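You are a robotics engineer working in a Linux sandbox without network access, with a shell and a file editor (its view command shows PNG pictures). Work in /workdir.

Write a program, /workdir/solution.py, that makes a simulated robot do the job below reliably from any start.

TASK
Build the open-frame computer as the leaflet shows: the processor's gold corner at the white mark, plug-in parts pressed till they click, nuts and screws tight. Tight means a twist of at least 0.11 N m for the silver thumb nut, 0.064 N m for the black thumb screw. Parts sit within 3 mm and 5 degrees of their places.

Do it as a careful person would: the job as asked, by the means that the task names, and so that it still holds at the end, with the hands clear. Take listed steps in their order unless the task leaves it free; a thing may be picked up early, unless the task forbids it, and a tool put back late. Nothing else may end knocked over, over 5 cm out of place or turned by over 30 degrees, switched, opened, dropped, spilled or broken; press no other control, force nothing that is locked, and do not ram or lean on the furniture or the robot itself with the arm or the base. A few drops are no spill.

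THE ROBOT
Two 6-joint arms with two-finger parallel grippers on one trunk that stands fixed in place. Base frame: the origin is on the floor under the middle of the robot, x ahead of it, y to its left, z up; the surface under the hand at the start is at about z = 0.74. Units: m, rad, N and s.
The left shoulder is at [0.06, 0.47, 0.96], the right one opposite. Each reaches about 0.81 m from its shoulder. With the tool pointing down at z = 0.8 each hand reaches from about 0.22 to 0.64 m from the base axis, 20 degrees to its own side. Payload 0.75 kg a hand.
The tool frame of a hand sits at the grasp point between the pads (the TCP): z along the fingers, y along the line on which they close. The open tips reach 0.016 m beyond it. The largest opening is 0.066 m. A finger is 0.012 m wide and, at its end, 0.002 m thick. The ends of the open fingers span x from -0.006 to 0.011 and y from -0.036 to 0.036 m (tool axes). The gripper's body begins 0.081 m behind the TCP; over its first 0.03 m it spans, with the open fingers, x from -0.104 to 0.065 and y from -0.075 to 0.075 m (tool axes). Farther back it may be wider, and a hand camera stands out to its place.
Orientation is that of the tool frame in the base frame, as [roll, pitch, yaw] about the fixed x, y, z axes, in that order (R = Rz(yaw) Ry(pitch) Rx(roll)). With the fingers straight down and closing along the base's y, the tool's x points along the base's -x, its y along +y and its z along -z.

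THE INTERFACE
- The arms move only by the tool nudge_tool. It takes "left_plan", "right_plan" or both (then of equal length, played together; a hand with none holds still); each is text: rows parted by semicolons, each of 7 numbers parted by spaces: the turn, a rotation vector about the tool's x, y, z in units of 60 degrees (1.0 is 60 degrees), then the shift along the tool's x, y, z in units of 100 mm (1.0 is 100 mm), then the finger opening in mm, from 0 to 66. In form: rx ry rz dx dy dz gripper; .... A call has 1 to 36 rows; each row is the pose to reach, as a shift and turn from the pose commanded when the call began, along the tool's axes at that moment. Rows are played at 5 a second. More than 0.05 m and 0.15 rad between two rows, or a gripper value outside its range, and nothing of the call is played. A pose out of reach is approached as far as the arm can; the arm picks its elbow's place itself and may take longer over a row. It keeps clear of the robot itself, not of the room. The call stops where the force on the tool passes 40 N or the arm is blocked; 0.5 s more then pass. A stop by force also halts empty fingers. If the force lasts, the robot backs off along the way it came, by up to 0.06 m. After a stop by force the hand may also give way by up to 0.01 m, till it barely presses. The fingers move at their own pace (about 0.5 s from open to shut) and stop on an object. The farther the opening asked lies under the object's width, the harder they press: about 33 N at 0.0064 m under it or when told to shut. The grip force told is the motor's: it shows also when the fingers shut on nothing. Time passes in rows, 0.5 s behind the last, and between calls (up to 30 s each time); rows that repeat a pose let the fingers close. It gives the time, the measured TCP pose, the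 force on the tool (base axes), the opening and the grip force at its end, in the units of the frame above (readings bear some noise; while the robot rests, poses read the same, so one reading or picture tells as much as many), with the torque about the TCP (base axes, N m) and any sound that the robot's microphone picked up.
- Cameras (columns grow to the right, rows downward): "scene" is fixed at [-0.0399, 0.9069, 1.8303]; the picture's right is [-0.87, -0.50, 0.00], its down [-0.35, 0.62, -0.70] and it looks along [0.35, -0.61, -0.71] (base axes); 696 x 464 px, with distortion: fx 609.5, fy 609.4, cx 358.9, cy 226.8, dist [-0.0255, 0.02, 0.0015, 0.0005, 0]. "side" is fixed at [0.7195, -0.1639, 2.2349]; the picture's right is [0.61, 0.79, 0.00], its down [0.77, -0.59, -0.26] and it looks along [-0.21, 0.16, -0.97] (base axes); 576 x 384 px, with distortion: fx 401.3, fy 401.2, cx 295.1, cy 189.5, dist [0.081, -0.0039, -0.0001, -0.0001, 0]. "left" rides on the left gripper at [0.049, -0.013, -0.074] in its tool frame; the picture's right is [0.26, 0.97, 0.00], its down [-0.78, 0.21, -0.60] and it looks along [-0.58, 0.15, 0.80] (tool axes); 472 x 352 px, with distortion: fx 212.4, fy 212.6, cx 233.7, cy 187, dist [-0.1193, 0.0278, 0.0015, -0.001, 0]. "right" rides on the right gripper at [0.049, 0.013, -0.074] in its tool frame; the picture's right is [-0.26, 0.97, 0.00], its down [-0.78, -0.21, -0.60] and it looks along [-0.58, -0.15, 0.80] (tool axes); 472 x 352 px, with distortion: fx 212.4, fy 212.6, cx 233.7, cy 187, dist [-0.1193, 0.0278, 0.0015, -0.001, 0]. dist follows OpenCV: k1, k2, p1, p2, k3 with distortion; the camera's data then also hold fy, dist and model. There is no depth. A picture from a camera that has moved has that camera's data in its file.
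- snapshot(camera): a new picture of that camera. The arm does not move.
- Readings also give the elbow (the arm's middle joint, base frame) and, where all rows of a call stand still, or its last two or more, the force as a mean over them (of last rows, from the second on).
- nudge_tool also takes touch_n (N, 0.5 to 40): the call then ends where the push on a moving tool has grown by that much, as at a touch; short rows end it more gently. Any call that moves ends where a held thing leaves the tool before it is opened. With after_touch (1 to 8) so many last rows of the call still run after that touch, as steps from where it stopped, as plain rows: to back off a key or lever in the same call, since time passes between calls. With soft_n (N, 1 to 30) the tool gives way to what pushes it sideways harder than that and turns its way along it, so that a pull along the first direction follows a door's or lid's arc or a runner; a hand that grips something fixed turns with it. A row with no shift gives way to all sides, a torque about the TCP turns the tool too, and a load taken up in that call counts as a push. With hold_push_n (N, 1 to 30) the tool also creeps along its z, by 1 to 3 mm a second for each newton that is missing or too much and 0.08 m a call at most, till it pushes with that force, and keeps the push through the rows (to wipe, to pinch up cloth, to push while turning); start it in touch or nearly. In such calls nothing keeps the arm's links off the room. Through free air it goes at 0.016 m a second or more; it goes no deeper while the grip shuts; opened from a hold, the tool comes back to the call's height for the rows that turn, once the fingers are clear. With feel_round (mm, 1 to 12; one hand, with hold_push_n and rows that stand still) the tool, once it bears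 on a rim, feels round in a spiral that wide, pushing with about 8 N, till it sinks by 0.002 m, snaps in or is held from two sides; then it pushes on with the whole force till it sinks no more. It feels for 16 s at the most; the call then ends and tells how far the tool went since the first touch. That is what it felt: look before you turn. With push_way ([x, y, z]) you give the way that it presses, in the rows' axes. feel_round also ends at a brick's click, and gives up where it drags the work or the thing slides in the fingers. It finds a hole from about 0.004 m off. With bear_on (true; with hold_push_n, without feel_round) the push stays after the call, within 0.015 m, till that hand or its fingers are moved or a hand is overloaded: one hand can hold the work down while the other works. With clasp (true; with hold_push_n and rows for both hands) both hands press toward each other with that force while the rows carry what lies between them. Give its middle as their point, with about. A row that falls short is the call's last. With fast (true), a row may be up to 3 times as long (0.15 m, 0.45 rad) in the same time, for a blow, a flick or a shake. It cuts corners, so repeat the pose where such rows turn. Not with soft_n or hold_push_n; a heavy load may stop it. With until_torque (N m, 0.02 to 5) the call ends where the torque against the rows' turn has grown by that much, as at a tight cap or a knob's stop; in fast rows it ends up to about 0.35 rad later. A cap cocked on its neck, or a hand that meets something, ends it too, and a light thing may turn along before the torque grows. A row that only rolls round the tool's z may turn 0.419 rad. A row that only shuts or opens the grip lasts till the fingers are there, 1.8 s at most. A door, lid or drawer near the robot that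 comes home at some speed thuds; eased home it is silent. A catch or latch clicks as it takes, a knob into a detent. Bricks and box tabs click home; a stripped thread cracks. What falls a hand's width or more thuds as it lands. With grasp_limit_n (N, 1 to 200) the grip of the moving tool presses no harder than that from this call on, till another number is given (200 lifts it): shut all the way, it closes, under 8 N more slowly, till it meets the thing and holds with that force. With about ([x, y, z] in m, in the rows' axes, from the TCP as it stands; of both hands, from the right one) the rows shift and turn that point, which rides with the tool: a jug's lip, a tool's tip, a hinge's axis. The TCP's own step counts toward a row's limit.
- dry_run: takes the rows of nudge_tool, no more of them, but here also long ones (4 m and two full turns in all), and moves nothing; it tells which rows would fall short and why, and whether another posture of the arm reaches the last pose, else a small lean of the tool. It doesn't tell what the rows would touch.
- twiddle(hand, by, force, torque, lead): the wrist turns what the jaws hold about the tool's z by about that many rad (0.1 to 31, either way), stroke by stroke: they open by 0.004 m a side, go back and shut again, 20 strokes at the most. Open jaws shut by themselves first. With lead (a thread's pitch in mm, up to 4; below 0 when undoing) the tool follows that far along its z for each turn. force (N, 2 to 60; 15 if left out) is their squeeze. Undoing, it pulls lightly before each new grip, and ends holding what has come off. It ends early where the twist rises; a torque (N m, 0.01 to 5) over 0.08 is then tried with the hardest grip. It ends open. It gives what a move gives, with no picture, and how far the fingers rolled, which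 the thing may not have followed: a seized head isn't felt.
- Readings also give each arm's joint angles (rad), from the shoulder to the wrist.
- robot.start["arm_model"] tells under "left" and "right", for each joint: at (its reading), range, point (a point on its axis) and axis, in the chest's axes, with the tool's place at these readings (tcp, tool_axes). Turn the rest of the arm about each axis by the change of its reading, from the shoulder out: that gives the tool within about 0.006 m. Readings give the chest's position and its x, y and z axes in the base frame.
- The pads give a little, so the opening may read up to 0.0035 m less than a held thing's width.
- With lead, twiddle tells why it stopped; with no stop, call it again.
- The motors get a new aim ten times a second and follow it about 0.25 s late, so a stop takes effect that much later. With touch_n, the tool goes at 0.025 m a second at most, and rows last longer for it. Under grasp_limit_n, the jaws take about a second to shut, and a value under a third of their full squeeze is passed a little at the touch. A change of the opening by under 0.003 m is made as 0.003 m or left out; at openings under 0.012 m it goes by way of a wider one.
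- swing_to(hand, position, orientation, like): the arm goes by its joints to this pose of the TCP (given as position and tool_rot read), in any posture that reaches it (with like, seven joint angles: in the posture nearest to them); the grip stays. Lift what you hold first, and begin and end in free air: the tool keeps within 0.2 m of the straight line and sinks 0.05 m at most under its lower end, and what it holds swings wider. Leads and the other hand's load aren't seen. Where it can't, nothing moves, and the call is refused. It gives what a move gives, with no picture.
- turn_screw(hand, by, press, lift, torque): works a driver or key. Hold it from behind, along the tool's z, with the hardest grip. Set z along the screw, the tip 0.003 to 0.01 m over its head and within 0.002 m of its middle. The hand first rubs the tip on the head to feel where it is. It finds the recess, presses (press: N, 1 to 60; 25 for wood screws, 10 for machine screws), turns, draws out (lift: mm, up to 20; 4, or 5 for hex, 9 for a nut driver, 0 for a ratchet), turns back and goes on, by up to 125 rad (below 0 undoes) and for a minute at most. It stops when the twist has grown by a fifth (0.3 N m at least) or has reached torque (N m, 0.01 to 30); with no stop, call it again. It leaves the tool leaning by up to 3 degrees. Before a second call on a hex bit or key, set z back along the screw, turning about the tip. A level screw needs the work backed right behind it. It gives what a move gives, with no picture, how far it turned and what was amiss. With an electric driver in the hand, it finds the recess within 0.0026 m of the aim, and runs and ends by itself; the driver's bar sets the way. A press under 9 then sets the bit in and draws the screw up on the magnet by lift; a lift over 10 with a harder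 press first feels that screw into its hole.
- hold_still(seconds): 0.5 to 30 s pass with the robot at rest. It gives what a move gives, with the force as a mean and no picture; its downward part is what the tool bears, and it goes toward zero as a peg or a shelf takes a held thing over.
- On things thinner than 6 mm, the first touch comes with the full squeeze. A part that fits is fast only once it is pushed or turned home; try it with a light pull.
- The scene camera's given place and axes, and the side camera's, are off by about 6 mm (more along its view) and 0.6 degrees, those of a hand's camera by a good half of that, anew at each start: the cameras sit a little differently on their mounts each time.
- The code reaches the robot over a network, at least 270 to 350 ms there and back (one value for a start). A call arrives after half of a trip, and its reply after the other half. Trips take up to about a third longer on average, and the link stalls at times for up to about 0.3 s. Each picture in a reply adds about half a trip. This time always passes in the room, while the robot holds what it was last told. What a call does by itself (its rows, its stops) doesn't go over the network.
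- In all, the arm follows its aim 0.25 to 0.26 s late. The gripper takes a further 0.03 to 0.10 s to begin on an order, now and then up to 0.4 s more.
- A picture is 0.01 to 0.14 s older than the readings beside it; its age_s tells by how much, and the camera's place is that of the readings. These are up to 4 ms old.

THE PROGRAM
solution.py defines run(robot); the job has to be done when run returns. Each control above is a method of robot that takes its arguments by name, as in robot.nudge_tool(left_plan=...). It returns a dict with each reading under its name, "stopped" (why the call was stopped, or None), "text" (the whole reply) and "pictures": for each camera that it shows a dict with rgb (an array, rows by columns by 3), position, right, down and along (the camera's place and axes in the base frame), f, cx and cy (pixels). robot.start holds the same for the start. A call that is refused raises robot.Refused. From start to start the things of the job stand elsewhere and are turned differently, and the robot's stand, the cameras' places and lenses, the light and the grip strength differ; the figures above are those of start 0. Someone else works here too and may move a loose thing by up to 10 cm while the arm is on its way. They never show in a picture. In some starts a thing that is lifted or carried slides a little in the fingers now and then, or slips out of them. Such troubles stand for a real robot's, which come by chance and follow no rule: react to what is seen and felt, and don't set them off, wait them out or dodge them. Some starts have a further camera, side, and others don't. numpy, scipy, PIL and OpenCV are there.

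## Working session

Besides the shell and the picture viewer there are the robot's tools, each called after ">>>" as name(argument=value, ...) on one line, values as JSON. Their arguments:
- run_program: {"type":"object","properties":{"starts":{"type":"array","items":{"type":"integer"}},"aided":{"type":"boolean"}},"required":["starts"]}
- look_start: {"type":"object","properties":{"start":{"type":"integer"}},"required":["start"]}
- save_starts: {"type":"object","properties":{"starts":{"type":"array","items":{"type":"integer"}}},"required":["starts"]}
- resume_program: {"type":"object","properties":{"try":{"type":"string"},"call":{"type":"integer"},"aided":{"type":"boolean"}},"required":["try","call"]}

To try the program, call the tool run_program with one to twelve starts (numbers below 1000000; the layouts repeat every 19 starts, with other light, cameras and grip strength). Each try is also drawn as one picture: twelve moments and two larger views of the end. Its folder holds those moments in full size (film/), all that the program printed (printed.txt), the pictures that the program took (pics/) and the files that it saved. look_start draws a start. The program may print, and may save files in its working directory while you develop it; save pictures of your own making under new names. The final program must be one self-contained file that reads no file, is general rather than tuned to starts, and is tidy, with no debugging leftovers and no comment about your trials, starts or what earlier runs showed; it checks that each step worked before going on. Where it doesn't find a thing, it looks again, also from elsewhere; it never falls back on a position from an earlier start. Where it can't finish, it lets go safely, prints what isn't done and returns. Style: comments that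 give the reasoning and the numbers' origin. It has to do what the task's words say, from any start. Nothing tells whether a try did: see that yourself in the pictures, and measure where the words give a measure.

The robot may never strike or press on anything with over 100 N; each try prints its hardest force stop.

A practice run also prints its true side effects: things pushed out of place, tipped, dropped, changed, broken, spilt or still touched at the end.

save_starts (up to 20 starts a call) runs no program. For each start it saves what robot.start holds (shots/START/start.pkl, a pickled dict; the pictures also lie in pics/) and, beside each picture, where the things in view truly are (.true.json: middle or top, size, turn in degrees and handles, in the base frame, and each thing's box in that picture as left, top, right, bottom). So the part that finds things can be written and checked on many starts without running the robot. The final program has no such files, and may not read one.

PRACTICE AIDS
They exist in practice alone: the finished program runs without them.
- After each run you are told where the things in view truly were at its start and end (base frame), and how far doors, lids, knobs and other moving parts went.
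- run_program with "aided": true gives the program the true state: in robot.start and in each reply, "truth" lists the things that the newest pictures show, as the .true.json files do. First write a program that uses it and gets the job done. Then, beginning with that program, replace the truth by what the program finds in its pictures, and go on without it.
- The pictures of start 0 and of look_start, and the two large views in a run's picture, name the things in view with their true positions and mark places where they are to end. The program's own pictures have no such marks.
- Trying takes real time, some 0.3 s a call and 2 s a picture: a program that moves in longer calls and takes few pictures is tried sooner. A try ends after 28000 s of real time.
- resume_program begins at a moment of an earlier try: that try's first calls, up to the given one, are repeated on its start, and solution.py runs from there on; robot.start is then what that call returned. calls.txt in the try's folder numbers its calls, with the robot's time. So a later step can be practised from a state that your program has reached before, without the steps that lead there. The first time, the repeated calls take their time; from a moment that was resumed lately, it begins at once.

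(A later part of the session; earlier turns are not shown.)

View /tmp/m0.png

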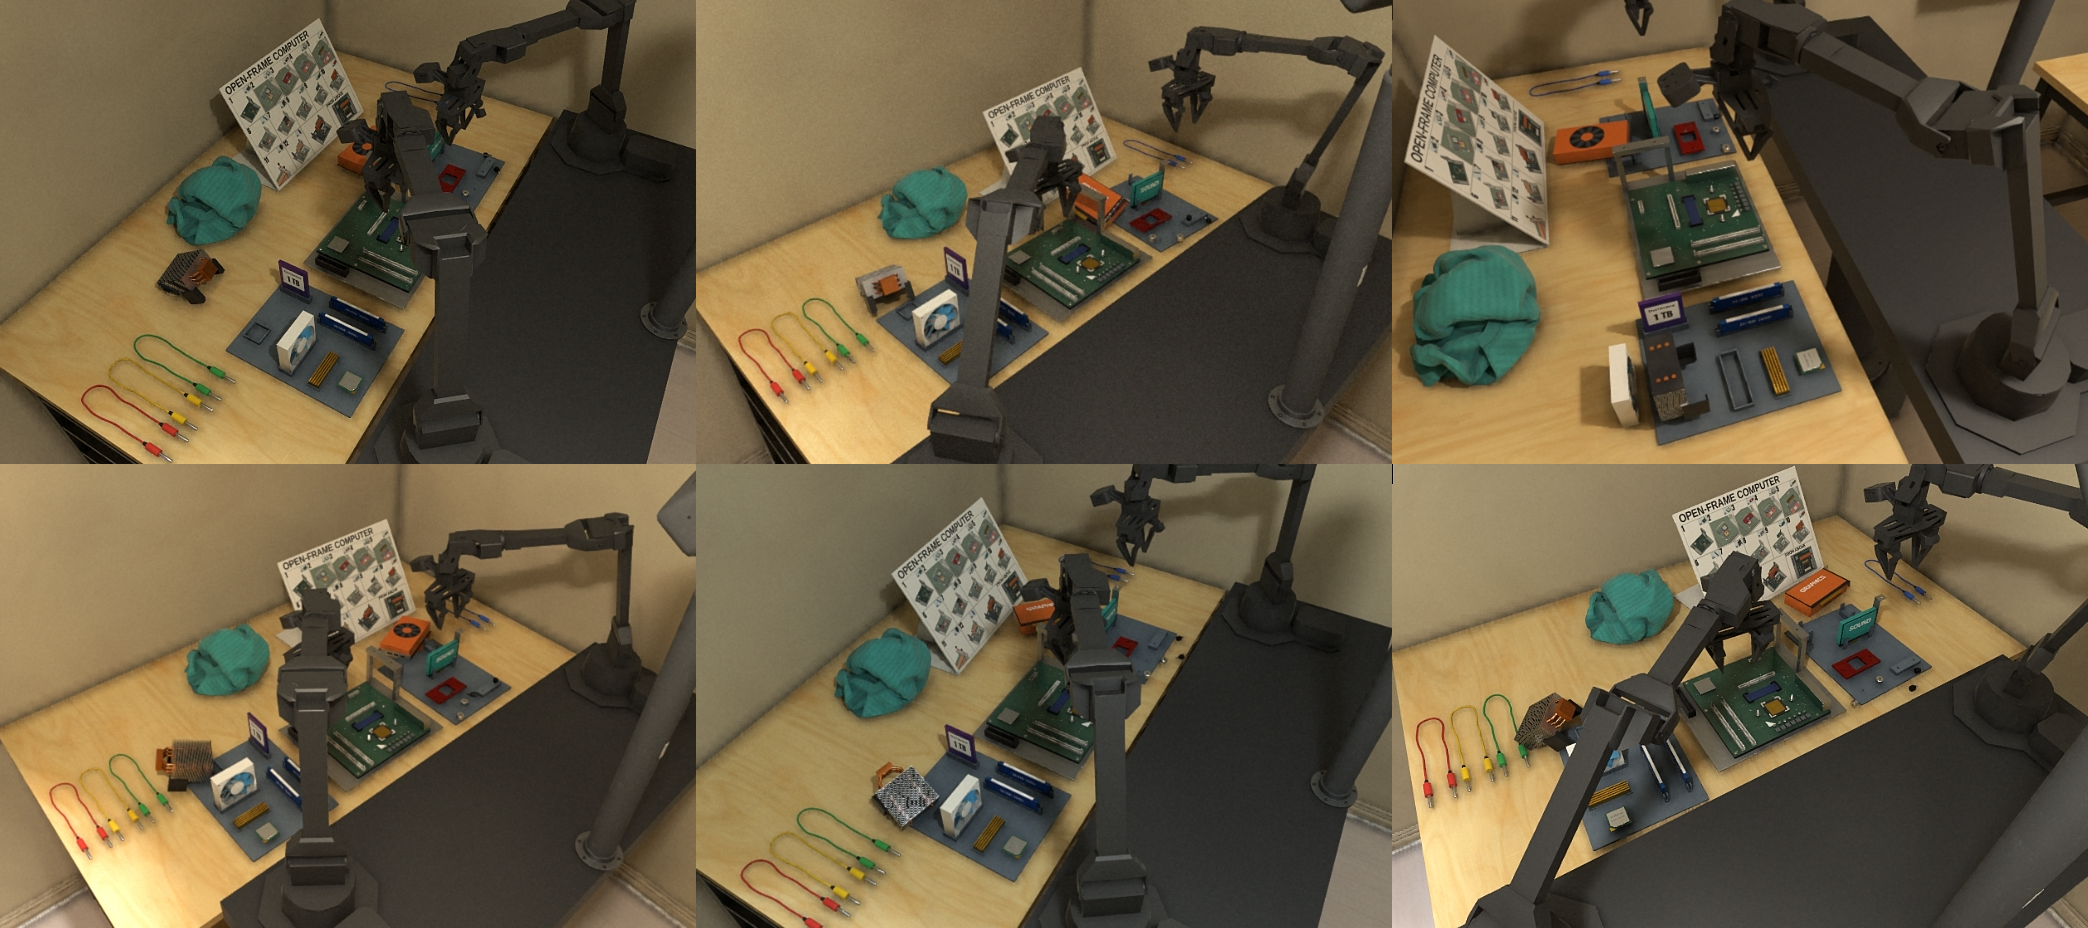

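View /tmp/m6.png

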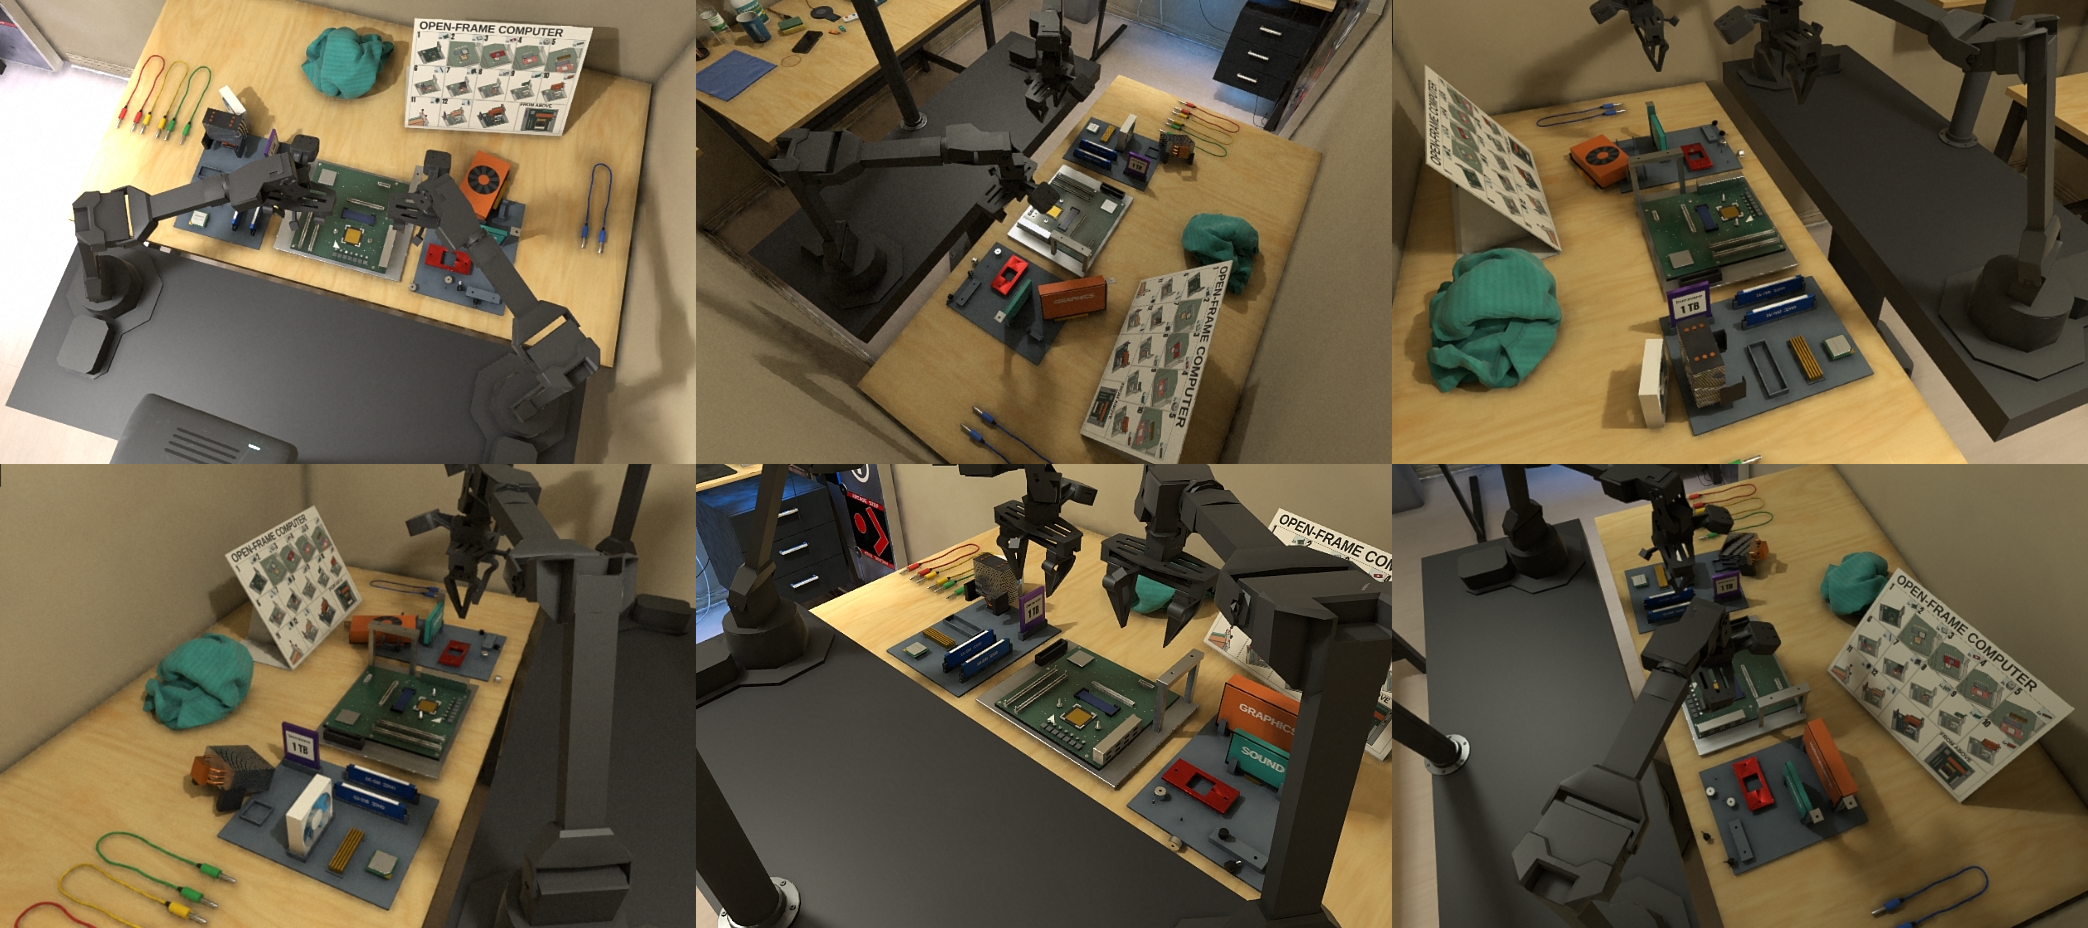

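View /tmp/m12.png

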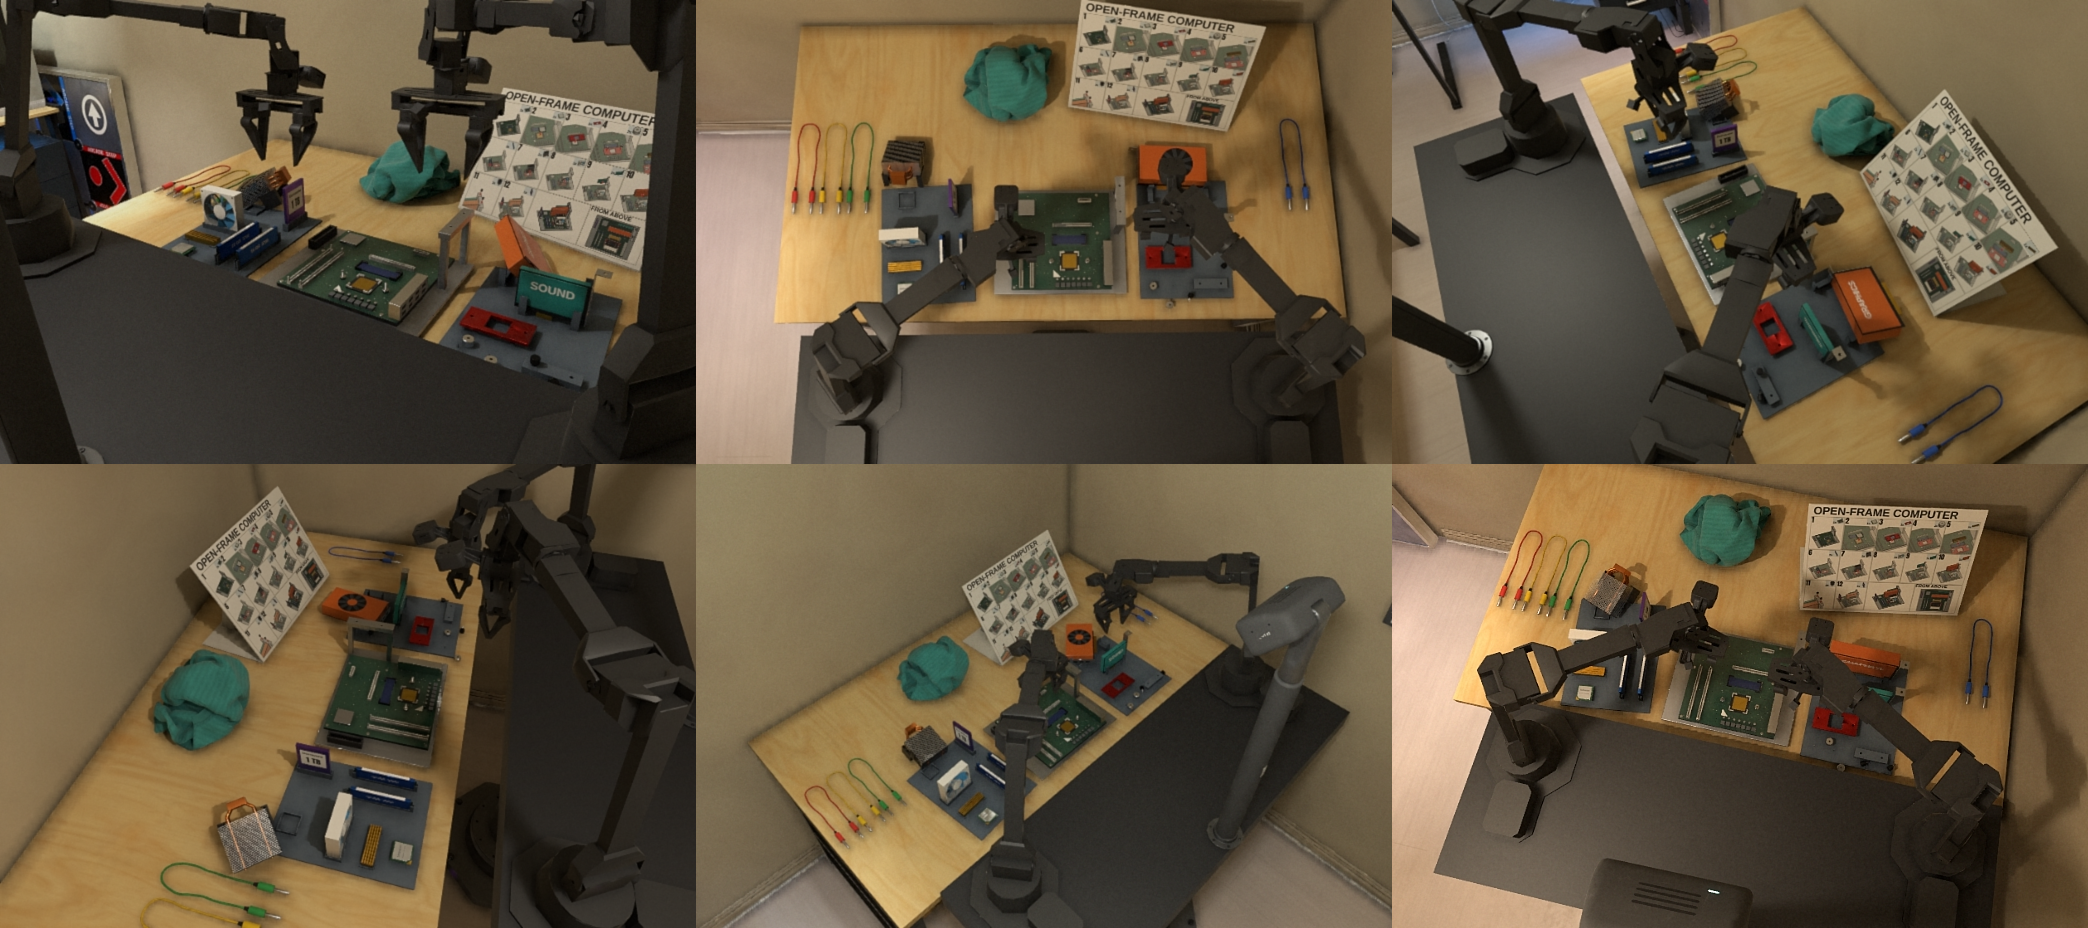

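```bash
cd /workdir; cat > show_true.py <<'E'
import json,glob,sys,collections
by=collections.defaultdict(list)
for s in range(19):
    things={}
    for f in sorted(glob.glob(f'shots/{s}/pics/*.true.json')):
        for t in json.load(open(f))['things']:
            things[(t['name'],tuple(t['centre']))]=t
    for k in sorted(things):
        by[k[0]].append((s,things[k]))
for n in sys.argv[1:]:
    print('==',n)
    for s,t in by[n]:
        print(s,*t['centre'],int(t['yaw']),t['tilt'],{a:b for a,b in t.items() if a not in('box','centre','yaw','tilt','size','name','foot_top_z')} or '')
print(list(by))
E
python3 show_true.py 'open computer frame' 'tower cooler' 'cooler fan' 'graphics card' 'sound card' processor 'silver thumb nut' 'black thumb screw'; ls shots/*/pics/000_side.png | wc -l
```

```text
== open computer frame
0 0.407 0.01 0.801 -90 0 
1 0.407 -0.09 0.801 -90 0 
2 0.407 -0.04 0.801 -90 0 
3 0.407 0.06 0.801 -90 0 
4 0.407 0.01 0.801 -90 0 
5 0.407 -0.09 0.801 -90 0 
6 0.407 0.01 0.801 -90 0 
7 0.407 0.01 0.801 -90 0 
8 0.407 0.01 0.801 -90 0 
9 0.407 0.01 0.801 -90 0 
10 0.407 0.01 0.801 -90 0 
11 0.407 0.01 0.801 -90 0 
12 0.407 0.01 0.801 -90 0 
13 0.407 0.01 0.801 -90 0 
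14 0.407 0.06 0.801 -90 0 
15 0.457 0.06 0.801 -90 0 
16 0.407 0.01 0.801 -90 0 
17 0.357 0.06 0.801 -90 0 
18 0.357 0.06 0.801 -90 0 
== tower cooler
0 0.71 0.345 0.776 101 119 
1 0.601 0.292 0.776 79 119 
2 0.512 0.32 0.807 -90 0 
3 0.563 0.471 0.778 -27 106 
4 0.554 0.398 0.781 -105 114 
5 0.539 0.321 0.781 146 125 
6 0.512 0.37 0.807 -90 0 
7 0.58 0.405 0.78 -147 117 
8 0.512 0.37 0.807 -90 0 
9 0.6 0.349 0.78 -24 118 
10 0.512 0.37 0.807 -90 0 
11 0.584 0.36 0.778 -129 106 
12 0.579 0.386 0.78 -156 117 
13 0.593 0.4 0.776 88 119 
14 0.55 0.446 0.78 -106 116 
15 0.642 0.466 0.78 -142 119 
16 0.6 0.35 0.778 -90 106 
17 0.532 0.429 0.781 -111 107 
18 0.537 0.453 0.781 0 112 
== cooler fan
0 0.409 0.383 0.792 -90 0 
1 0.425 0.277 0.792 -88 0 
2 0.593 0.296 0.786 -94 0 
3 0.422 0.42 0.792 -90 0 
4 0.422 0.37 0.792 -90 0 
5 0.4 0.273 0.792 -93 0 
6 0.602 0.378 0.786 -129 0 
7 0.404 0.373 0.792 -86 0 
8 0.597 0.358 0.786 72 0 
9 0.42 0.377 0.792 -91 0 
10 0.6 0.421 0.786 121 0 
11 0.404 0.38 0.792 -94 0 
12 0.415 0.376 0.792 -87 0 
13 0.41 0.391 0.792 -87 0 
14 0.417 0.426 0.792 -98 0 
15 0.472 0.42 0.792 -90 0 
16 0.42 0.37 0.792 -84 0 
17 0.373 0.438 0.792 -83 0 
18 0.372 0.42 0.792 -90 0 
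== graphics card
0 0.606 -0.264 0.762 -96 86 
1 0.508 -0.294 0.778 173 55 
2 0.57 -0.351 0.764 171 90 
3 0.592 -0.281 0.763 112 93 
4 0.594 -0.293 0.763 -134 92 
5 0.657 -0.459 0.758 -74 90 
6 0.558 -0.295 0.765 168 91 
7 0.563 -0.226 0.789 43 23 
8 0.594 -0.317 0.762 -72 86 
9 0.572 -0.27 0.764 19 91 
10 0.517 -0.299 0.8 -90 0 
11 0.517 -0.299 0.8 -90 0 
12 0.56 -0.239 0.786 27 46 
13 0.591 -0.262 0.762 87 94 
14 0.579 -0.249 0.781 77 85 
15 0.599 -0.247 0.765 168 90 
16 0.57 -0.302 0.764 134 92 
17 0.468 -0.249 0.8 -90 0 
18 0.472 -0.252 0.8 -91 0 
== sound card
0 0.439 -0.328 0.8 -90 0 
1 0.443 -0.445 0.8 -95 0 
2 0.439 -0.378 0.8 -90 0 
3 0.439 -0.278 0.8 -90 0 
4 0.439 -0.328 0.8 -90 0 
5 0.457 -0.428 0.8 -87 0 
6 0.439 -0.328 0.8 -90 0 
7 0.44 -0.328 0.8 -90 0 
8 0.439 -0.328 0.8 -90 0 
9 0.439 -0.328 0.8 -90 0 
10 0.439 -0.328 0.8 -90 0 
11 0.439 -0.328 0.8 -90 0 
12 0.439 -0.328 0.8 -90 0 
13 0.439 -0.328 0.8 -90 0 
14 0.439 -0.278 0.8 -90 0 
15 0.489 -0.278 0.8 -90 0 
16 0.439 -0.328 0.8 -90 0 
17 0.389 -0.278 0.8 -90 0 
18 0.393 -0.279 0.8 -91 0 
== processor
0 0.284 0.387 0.756 -90 0 
1 0.3 0.277 0.756 -88 0 
2 0.297 0.325 0.756 -90 0 
3 0.297 0.425 0.756 -90 0 
4 0.297 0.375 0.756 -90 0 
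5 0.275 0.284 0.756 -93 0 
6 0.297 0.375 0.756 -90 0 
7 0.279 0.37 0.756 -86 0 
8 0.297 0.375 0.756 -90 0 
9 0.295 0.385 0.756 -91 0 
10 0.297 0.375 0.756 -90 0 
11 0.279 0.394 0.756 -94 0 
12 0.29 0.376 0.756 -87 0 
13 0.285 0.389 0.756 -87 0 
14 0.294 0.448 0.756 -98 0 
15 0.347 0.425 0.756 -90 0 
16 0.295 0.362 0.756 -84 0 
17 0.248 0.428 0.756 -83 0 
18 0.247 0.425 0.756 -90 0 
== silver thumb nut
0 0.289 -0.178 0.749 -22 48 
0 0.303 -0.228 0.753 112 0 
1 0.273 -0.358 0.753 -89 0 
1 0.32 -0.307 0.753 43 0 
2 0.286 -0.243 0.753 -34 0 
2 0.292 -0.315 0.753 -90 0 
3 0.271 -0.159 0.753 -69 0 
3 0.299 -0.207 0.753 61 0 
4 0.253 -0.286 0.748 -5 14 
4 0.267 -0.209 0.753 -107 0 
5 0.281 -0.28 0.749 4 90 
5 0.307 -0.372 0.753 -87 0 
6 0.27 -0.186 0.753 32 0 
6 0.311 -0.266 0.753 -96 0 
7 0.251 -0.272 0.749 -92 90 
7 0.292 -0.215 0.753 -90 0 
8 0.25 -0.241 0.749 -92 90 
8 0.278 -0.295 0.753 -95 0 
9 0.243 -0.197 0.749 -87 90 
9 0.294 -0.281 0.753 134 0 
10 0.25 -0.281 0.749 -86 90 
10 0.309 -0.215 0.753 -172 0 
11 0.272 -0.24 0.753 107 0 
11 0.305 -0.277 0.753 140 0 
12 0.274 -0.273 0.753 25 0 
12 0.304 -0.227 0.753 -179 0 
13 0.247 -0.255 0.747 -137 0 
13 0.292 -0.215 0.753 -90 0 
14 0.264 -0.242 0.753 -77 0 
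14 0.278 -0.19 0.753 103 0 
15 0.304 -0.13 0.747 55 0 
15 0.342 -0.215 0.753 -90 0 
16 0.276 -0.216 0.753 -143 0 
16 0.292 -0.265 0.753 -90 0 
17 0.204 -0.239 0.748 55 18 
17 0.259 -0.199 0.753 156 0 
18 0.236 -0.12 0.749 3 90 
18 0.239 -0.177 0.753 43 0 
== black thumb screw
0 0.263 -0.358 0.753 54 90 
0 0.312 -0.406 0.753 115 90 
1 0.27 -0.479 0.753 62 90 
1 0.301 -0.435 0.759 -95 0 
2 0.255 -0.415 0.747 -68 90 
2 0.271 -0.373 0.753 -146 90 
3 0.297 -0.332 0.759 -90 0 
3 0.31 -0.247 0.753 -43 90 
4 0.222 -0.322 0.747 136 90 
4 0.248 -0.4 0.747 149 90 
5 0.253 -0.434 0.747 -90 90 
5 0.285 -0.479 0.753 -13 90 
6 0.273 -0.342 0.753 166 90 
6 0.305 -0.298 0.753 13 90 
7 0.264 -0.398 0.753 3 90 
7 0.27 -0.312 0.753 58 90 
8 0.26 -0.341 0.753 43 90 
8 0.262 -0.408 0.753 -50 90 
9 0.269 -0.331 0.753 61 90 
9 0.328 -0.4 0.753 13 90 
10 0.27 -0.363 0.753 65 90 
10 0.297 -0.33 0.759 -90 0 
11 0.233 -0.319 0.747 24 90 
11 0.26 -0.387 0.753 69 90 
12 0.271 -0.359 0.753 60 90 
12 0.297 -0.33 0.759 -90 0 
13 0.263 -0.304 0.753 63 90 
13 0.345 -0.397 0.753 46 90 
14 0.278 -0.32 0.753 -22 90 
14 0.297 -0.28 0.759 -90 0 
15 0.304 -0.25 0.747 -90 90 
15 0.368 -0.358 0.753 129 90 
16 0.291 -0.406 0.753 79 90 
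16 0.297 -0.3 0.753 50 90 
17 0.227 -0.295 0.753 30 90 
17 0.232 -0.36 0.753 -132 90 
18 0.221 -0.301 0.753 -167 90 
18 0.221 -0.256 0.753 -168 90 
['black thumb screw', 'card holder', 'cooler fan', 'gold heat shield', 'graphics card', 'memory module', 'open computer frame', 'processor', 'purple system disk', 'red socket frame', 'silver thumb nut', 'sound card', 'tower cooler', 'memory holder']
19
```

>>> look_start(start=10)

```text
t: 0.0
left_position: [0.3446, 0.0766, 1.0088]
left_tool_rot: [3.124, -0.012, 3.136]
left_contact_force: [0.7, 0.1, 0.3]
left_wrist_torque: [0.01, 0.0, 0.0]
left_width: 0.066
left_grasp_force: 0.0
left_joint angles: [0.944, 0.475, 0.0, 1.068, 0.0, 1.621, 0.939]
left_elbow: [0.1709, 0.3161, 1.2002]
right_position: [0.3198, -0.1494, 1.0316]
right_tool_rot: [-3.124, -0.012, -3.138]
right_contact_force: [-1.0, -0.8, 1.0]
right_wrist_torque: [-0.02, -0.01, 0.01]
right_width: 0.066
right_grasp_force: 0.0
right_joint angles: [0.89, 0.197, 0.0, 1.41, -0.002, 1.555, 0.885]
right_elbow: [0.1338, -0.379, 1.2419]
chest position: [0.0, 0.0, 0.96]
chest axes: [[1.0, 0.0, 0.0], [0.0, 1.0, 0.0], [0.0, 0.0, 1.0]]
pictures: runs/002_start10/pics/000_scene.png, runs/002_start10/pics/000_right.png, runs/002_start10/pics/000_left.png, runs/002_start10/pics/000_side.png
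```

```bash
cd /workdir; mkdir -p dev; cat > solution.py <<'E'
import numpy as np, pickle, inspect
from scipy.spatial.transform import Rotation as Rot

def Rm(rpy): return Rot.from_euler('xyz', rpy).as_matrix()
def down(yaw=0, pitch=0):
    return Rot.from_euler('z', yaw, degrees=True).as_matrix() @ Rot.from_euler('y', -pitch, degrees=True).as_matrix() @ np.diag([-1., 1, -1])

class Arm:
    def __init__(s, robot, side):
        s.r, s.side = robot, side
        s.p = np.array(robot.start[side + '_position']); s.R = Rm(robot.start[side + '_tool_rot']); s.g = 66
    def go(s, p, R=None, g=None, **kw):
        R = s.R if R is None else R
        g = s.g if g is None else g
        d = s.R.T @ (np.array(p) - s.p); w = Rot.from_matrix(s.R.T @ R).as_rotvec()
        n = int(max(1, np.ceil(np.linalg.norm(d) / .04), np.ceil(np.linalg.norm(w) / .13)))
        rows = ['%.5f %.5f %.5f %.5f %.5f %.5f %.1f' % (*(w * k / n / (np.pi / 3)), *(d * k / n * 10), g) for k in range(1, n + 1)]
        out = s.r.nudge_tool(**{s.side + '_plan': ';'.join(rows)}, **kw)
        s.p, s.R, s.g = np.array(p, float), R, g
        print(s.side, 'cmd', s.p.round(4), 'got', out[s.side + '_position'], Rot.from_matrix(R.T @ Rm(out[s.side + '_tool_rot'])).as_rotvec(degrees=True).round(2), out['stopped'], list(out['pictures']))
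        return out

def run(robot):
    print([a for a in dir(robot) if not a.startswith('_')])
    R = Arm(robot, 'right'); L = Arm(robot, 'left')
    o = L.go([0.3, 0.35, 1.03], down())
    print(o['text']); print(o.keys())
    o = R.go([0.55, -0.25, 1.05], down(0, 20))
    o = robot.snapshot(camera='right'); print(o['text'], o.keys())
    for y in (-0.15, -0.25, -0.35):
        for z, x in ((0.98, 0.66), (0.88, 0.63)):
            R.go([x, y, z], down(0, 25))
            robot.snapshot(camera='right')
E
python3 - <<'E'
import json
for s in (0,10,13):
    print(s, json.load(open(f'/workdir/shots/{s}/pics/000_scene.json')))
E
```

```text
0 {'position': [-0.0399, 0.9069, 1.8303], 'right': [-0.8678, -0.4969, 0.0], 'down': [-0.3544, 0.6189, -0.701], 'along': [0.3483, -0.6083, -0.7132], 'f': 609.5, 'cx': 358.9, 'cy': 226.8, 'fy': 609.4, 'dist': [-0.0255, 0.02, 0.0015, 0.0005, 0], 'model': 'radial', 'age_s': 0.042}
10 {'position': [-0.2456, -0.4802, 1.4535], 'right': [0.6634, -0.7483, 0.0], 'down': [-0.4817, -0.427, -0.7653], 'along': [0.5726, 0.5077, -0.6437], 'f': 576.8, 'cx': 358.9, 'cy': 226.8, 'fy': 576.7, 'dist': [-0.0255, 0.02, 0.0015, 0.0005, 0], 'model': 'radial', 'age_s': 0.089}
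13 {'position': [0.1135, 0.03, 2.2382], 'right': [-0.0085, -1.0, 0.0], 'down': [-0.9788, 0.0083, -0.2048], 'along': [0.2048, -0.0017, -0.9788], 'f': 609.5, 'cx': 358.9, 'cy': 226.8, 'fy': 609.4, 'dist': [-0.0255, 0.02, 0.0015, 0.0005, 0], 'model': 'radial', 'age_s': 0.022}
```

>>> run_program(starts=[10], aided=true)

```text
start 10: the program ran to its end; ended at 18 s after 15 calls; force stops 0; side effects: none; picture: runs/003_start10/film.png
truly, at the start (base frame, m): processor middle [0.297, 0.375, 0.756], turned -90.0 degrees; red socket frame middle [0.362, -0.255, 0.757], turned -90.0 degrees; cooler fan middle [0.6, 0.421, 0.786], turned 121.0 degrees; silver thumb nut middle [0.309, -0.215, 0.753], turned -172.0 degrees; silver thumb nut middle [0.25, -0.281, 0.749], turned -86.0 degrees; gold heat shield middle [0.357, 0.375, 0.752], turned -90.0 degrees; memory module middle [0.362, 0.28, 0.765], turned -90.0 degrees; memory module middle [0.362, 0.232, 0.765], turned -90.0 degrees; tower cooler middle [0.512, 0.37, 0.807], turned -90.0 degrees; sound card middle [0.439, -0.328, 0.8], turned -90.0 degrees; graphics card middle [0.517, -0.299, 0.8], turned -90.0 degrees; black thumb screw middle [0.297, -0.33, 0.759], turned -90.0 degrees; black thumb screw middle [0.27, -0.363, 0.753], turned 65.0 degrees; purple system disk middle [0.512, 0.245, 0.796], turned -90.0 degrees; open computer frame middle [0.407, 0.01, 0.801], turned -90.0 degrees; card holder middle [0.412, -0.3, 0.761], turned -90.0 degrees
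truly, at the end (base frame, m): processor middle [0.297, 0.375, 0.756], turned -90.0 degrees; red socket frame middle [0.362, -0.255, 0.757], turned -90.0 degrees; cooler fan middle [0.6, 0.421, 0.786], turned 121.0 degrees; silver thumb nut middle [0.309, -0.215, 0.753], turned -172.0 degrees; silver thumb nut middle [0.25, -0.281, 0.749], turned -86.0 degrees; gold heat shield middle [0.357, 0.375, 0.752], turned -90.0 degrees; memory module middle [0.362, 0.28, 0.765], turned -90.0 degrees; memory module middle [0.362, 0.232, 0.765], turned -90.0 degrees; tower cooler middle [0.512, 0.37, 0.807], turned -90.0 degrees; sound card middle [0.439, -0.328, 0.8], turned -90.0 degrees; graphics card middle [0.517, -0.299, 0.8], turned -90.0 degrees; black thumb screw middle [0.297, -0.33, 0.759], turned -90.0 degrees; black thumb screw middle [0.27, -0.363, 0.753], turned 65.0 degrees; purple system disk middle [0.512, 0.245, 0.796], turned -90.0 degrees; computer leaflet middle [0.769, -0.276, 0.873], turned -105.0 degrees; blue jack plug middle [0.517, -0.573, 0.747], turned 94.0 degrees
['Refused', 'start']
left cmd [0.3  0.35 1.03] got [0.2996, 0.3493, 1.0296] [ 0.72 -0.29 -0.15] None []
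t: 2.1
left_position: [0.2996, 0.3493, 1.0296]
left_tool_rot: [-3.129, 0.005, -3.139]
left_contact_force: [4.5, -3.1, 1.6]
left_wrist_torque: [-0.02, -0.14, 0.07]
left_width: 0.066
left_grasp_force: 0.1
left_joint angles: [0.459, -0.3, 0.0, 1.988, 0.01, 1.445, 0.463]
left_elbow: [0.032, 0.484, 1.2639]
right_position: [0.3196, -0.1489, 1.0315]
right_tool_rot: [-3.126, -0.014, -3.138]
right_contact_force: [1.4, -0.9, -0.3]
right_wrist_torque: [0.02, -0.08, -0.02]
right_width: 0.066
right_grasp_force: 0.0
right_joint angles: [0.89, 0.197, 0.0, 1.41, 0.002, 1.553, 0.885]
right_elbow: [0.1338, -0.379, 1.2419]
left joints allow a turn about the tool's z of: [3.491, -2.618]
chest position: [0.0, 0.0, 0.96]
chest axes: [[1.0, 0.0, 0.0], [0.0, 1.0, 0.0], [0.0, 0.0, 1.0]]
dict_keys(['stopped', 'text', 't', 'left_position', 'left_tool_rot', 'left_contact_force', 'left_wrist_torque', 'left_width', 'left_grasp_force', 'left_joint angles', 'left_elbow', 'right_position', 'right_tool_rot', 'right_contact_force', 'right_wrist_torque', 'right_width', 'right_grasp_force', 'right_joint angles', 'right_elbow', "left joints allow a turn about the tool's z of", 'chest position', 'chest axes', 'truth', 'pictures'])
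right cmd [ 0.55 -0.25  1.05] got [0.5491, -0.252, 1.049] [-0.23  1.09  0.25] None []
taken dict_keys(['stopped', 'text', 'taken', 'truth', 'pictures'])
right cmd [ 0.66 -0.15  0.98] got [0.6213, -0.1877, 1.0036] [-0.18  2.6   0.46] None []
right cmd [ 0.63 -0.15  0.88] got [0.5871, -0.1873, 0.8926] [ 0.23  3.28 -0.09] None []
right cmd [ 0.66 -0.25  0.98] got [0.6212, -0.2874, 0.9855] [0.26 3.92 0.4 ] None []
right cmd [ 0.63 -0.25  0.88] got [0.5906, -0.2878, 0.8978] [-0.24  3.11  0.2 ] None []
right cmd [ 0.66 -0.35  0.98] got [0.6172, -0.3858, 0.9845] [-0.25  3.8   0.57] None []
right cmd [ 0.63 -0.35  0.88] got [0.5861, -0.3851, 0.8931] [-0.57  3.11  0.37] None []
```

View /workdir/runs/002_start10/pics/000_scene.png

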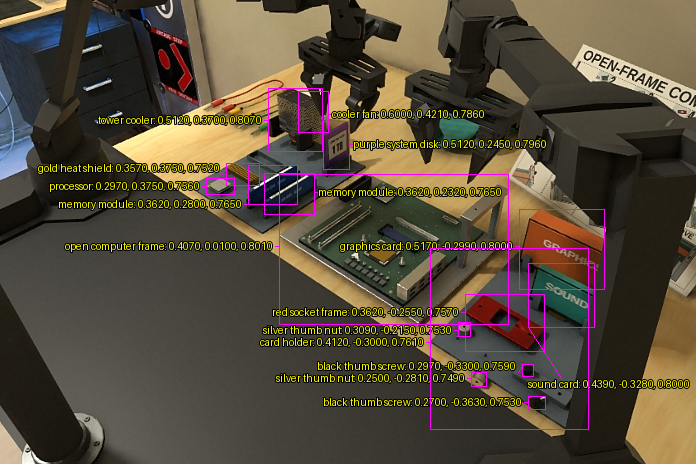

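```bash
cd /workdir/runs/003_start10; ls -R . | head -60; cat calls.txt | cut -c1-300; cat pics/*right.json | head -c 1500
```

```text
.:
calls.txt
film
film.png
pics
printed.txt
solution.py

./film:
00_0s.png
01_0s.png
02_7s.png
03_7s.png
04_7s.png
05_7s.png
06_13s.png
07_13s.png
08_13s.png
09_13s.png
10_18s.png
11_18s.png

./pics:
000_left.json
000_left.png
000_right.json
000_right.png
000_scene.json
000_scene.png
000_side.json
000_side.png
003_right.json
003_right.png
006_right.json
006_right.png
008_right.json
008_right.png
010_right.json
010_right.png
013_right.json
013_right.png
015_right.json
015_right.png
017_right.json
017_right.png
1 2.1 s nudge_tool
2 4.4 s nudge_tool
3 4.8 s snapshot
4 6.6 s nudge_tool
5 7.0 s snapshot
6 8.8 s nudge_tool
7 9.1 s snapshot
8 10.9 s nudge_tool
9 11.2 s snapshot
10 12.8 s nudge_tool
11 13.1 s snapshot
12 15.0 s nudge_tool
13 15.3 s snapshot
14 16.9 s nudge_tool
15 17.2 s snapshot
{"position": [0.2722, -0.1351, 1.1055], "right": [0.2523, 0.9674, -0.0182], "down": [0.783, -0.1931, 0.5913], "along": [0.5686, -0.1634, -0.8063], "f": 212.4, "cx": 233.7, "cy": 187.0, "fy": 212.6, "dist": [-0.1193, 0.0278, 0.0015, -0.001, 0], "model": "radial", "age_s": 0.096}{"position": [0.4801, -0.2384, 1.1026], "right": [0.2441, 0.9655, 0.0915], "down": [0.5366, -0.213, 0.8165], "along": [0.8078, -0.1502, -0.57], "f": 212.4, "cx": 233.7, "cy": 187.0, "fy": 212.6, "dist": [-0.1193, 0.0278, 0.0015, -0.001, 0], "model": "radial", "age_s": 0.07}{"position": [0.5484, -0.1743, 1.053], "right": [0.2429, 0.9642, 0.1061], "down": [0.4867, -0.2158, 0.8464], "along": [0.8391, -0.154, -0.5218], "f": 212.4, "cx": 233.7, "cy": 187.0, "fy": 212.6, "dist": [-0.1193, 0.0278, 0.0015, -0.001, 0], "model": "radial", "age_s": 0.09}{"position": [0.5146, -0.1741, 0.9431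], "right": [0.2379, 0.9669, 0.0926], "down": [0.4971, -0.2032, 0.8436], "along": [0.8345, -0.1547, -0.529], "f": 212.4, "cx": 233.7, "cy": 187.0, "fy": 212.6, "dist": [-0.1193, 0.0278, 0.0015, -0.001, 0], "model": "radial", "age_s": 0.065}{"position": [0.5492, -0.2736, 1.0367], "right": [0.2461, 0.9647, 0.0932], "down": [0.5075, -0.2102, 0.8357], "along": [0.8257, -0.1585, -0.5413], "f": 212.4, "cx": 233.7, "cy": 187.0, "fy": 212.6, "dist": [-0.1193, 0.0278, 0.0015, -0.001, 0], "model": "radial", "age_s": 0.065}{"position": [0.5181, -0.2747, 0.947], "right": [0.2396, 0.9655, 0.1015], "down": [0.4948, -0.2114, 0.8429], "along": 
```

```bash
cd /workdir/runs/003_start10/pics; python3 - <<'E'
from PIL import Image
M=Image.new('RGB',(472*4,352*4))
for j,n in enumerate(['008','010','013','015']):
    M.paste(Image.open(f'{n}_right.png').rotate(180).resize((944,704),Image.LANCZOS),((j%2)*944,(j//2)*704))
M.save('/tmp/a.png')
E
```

```text
(no output)
```

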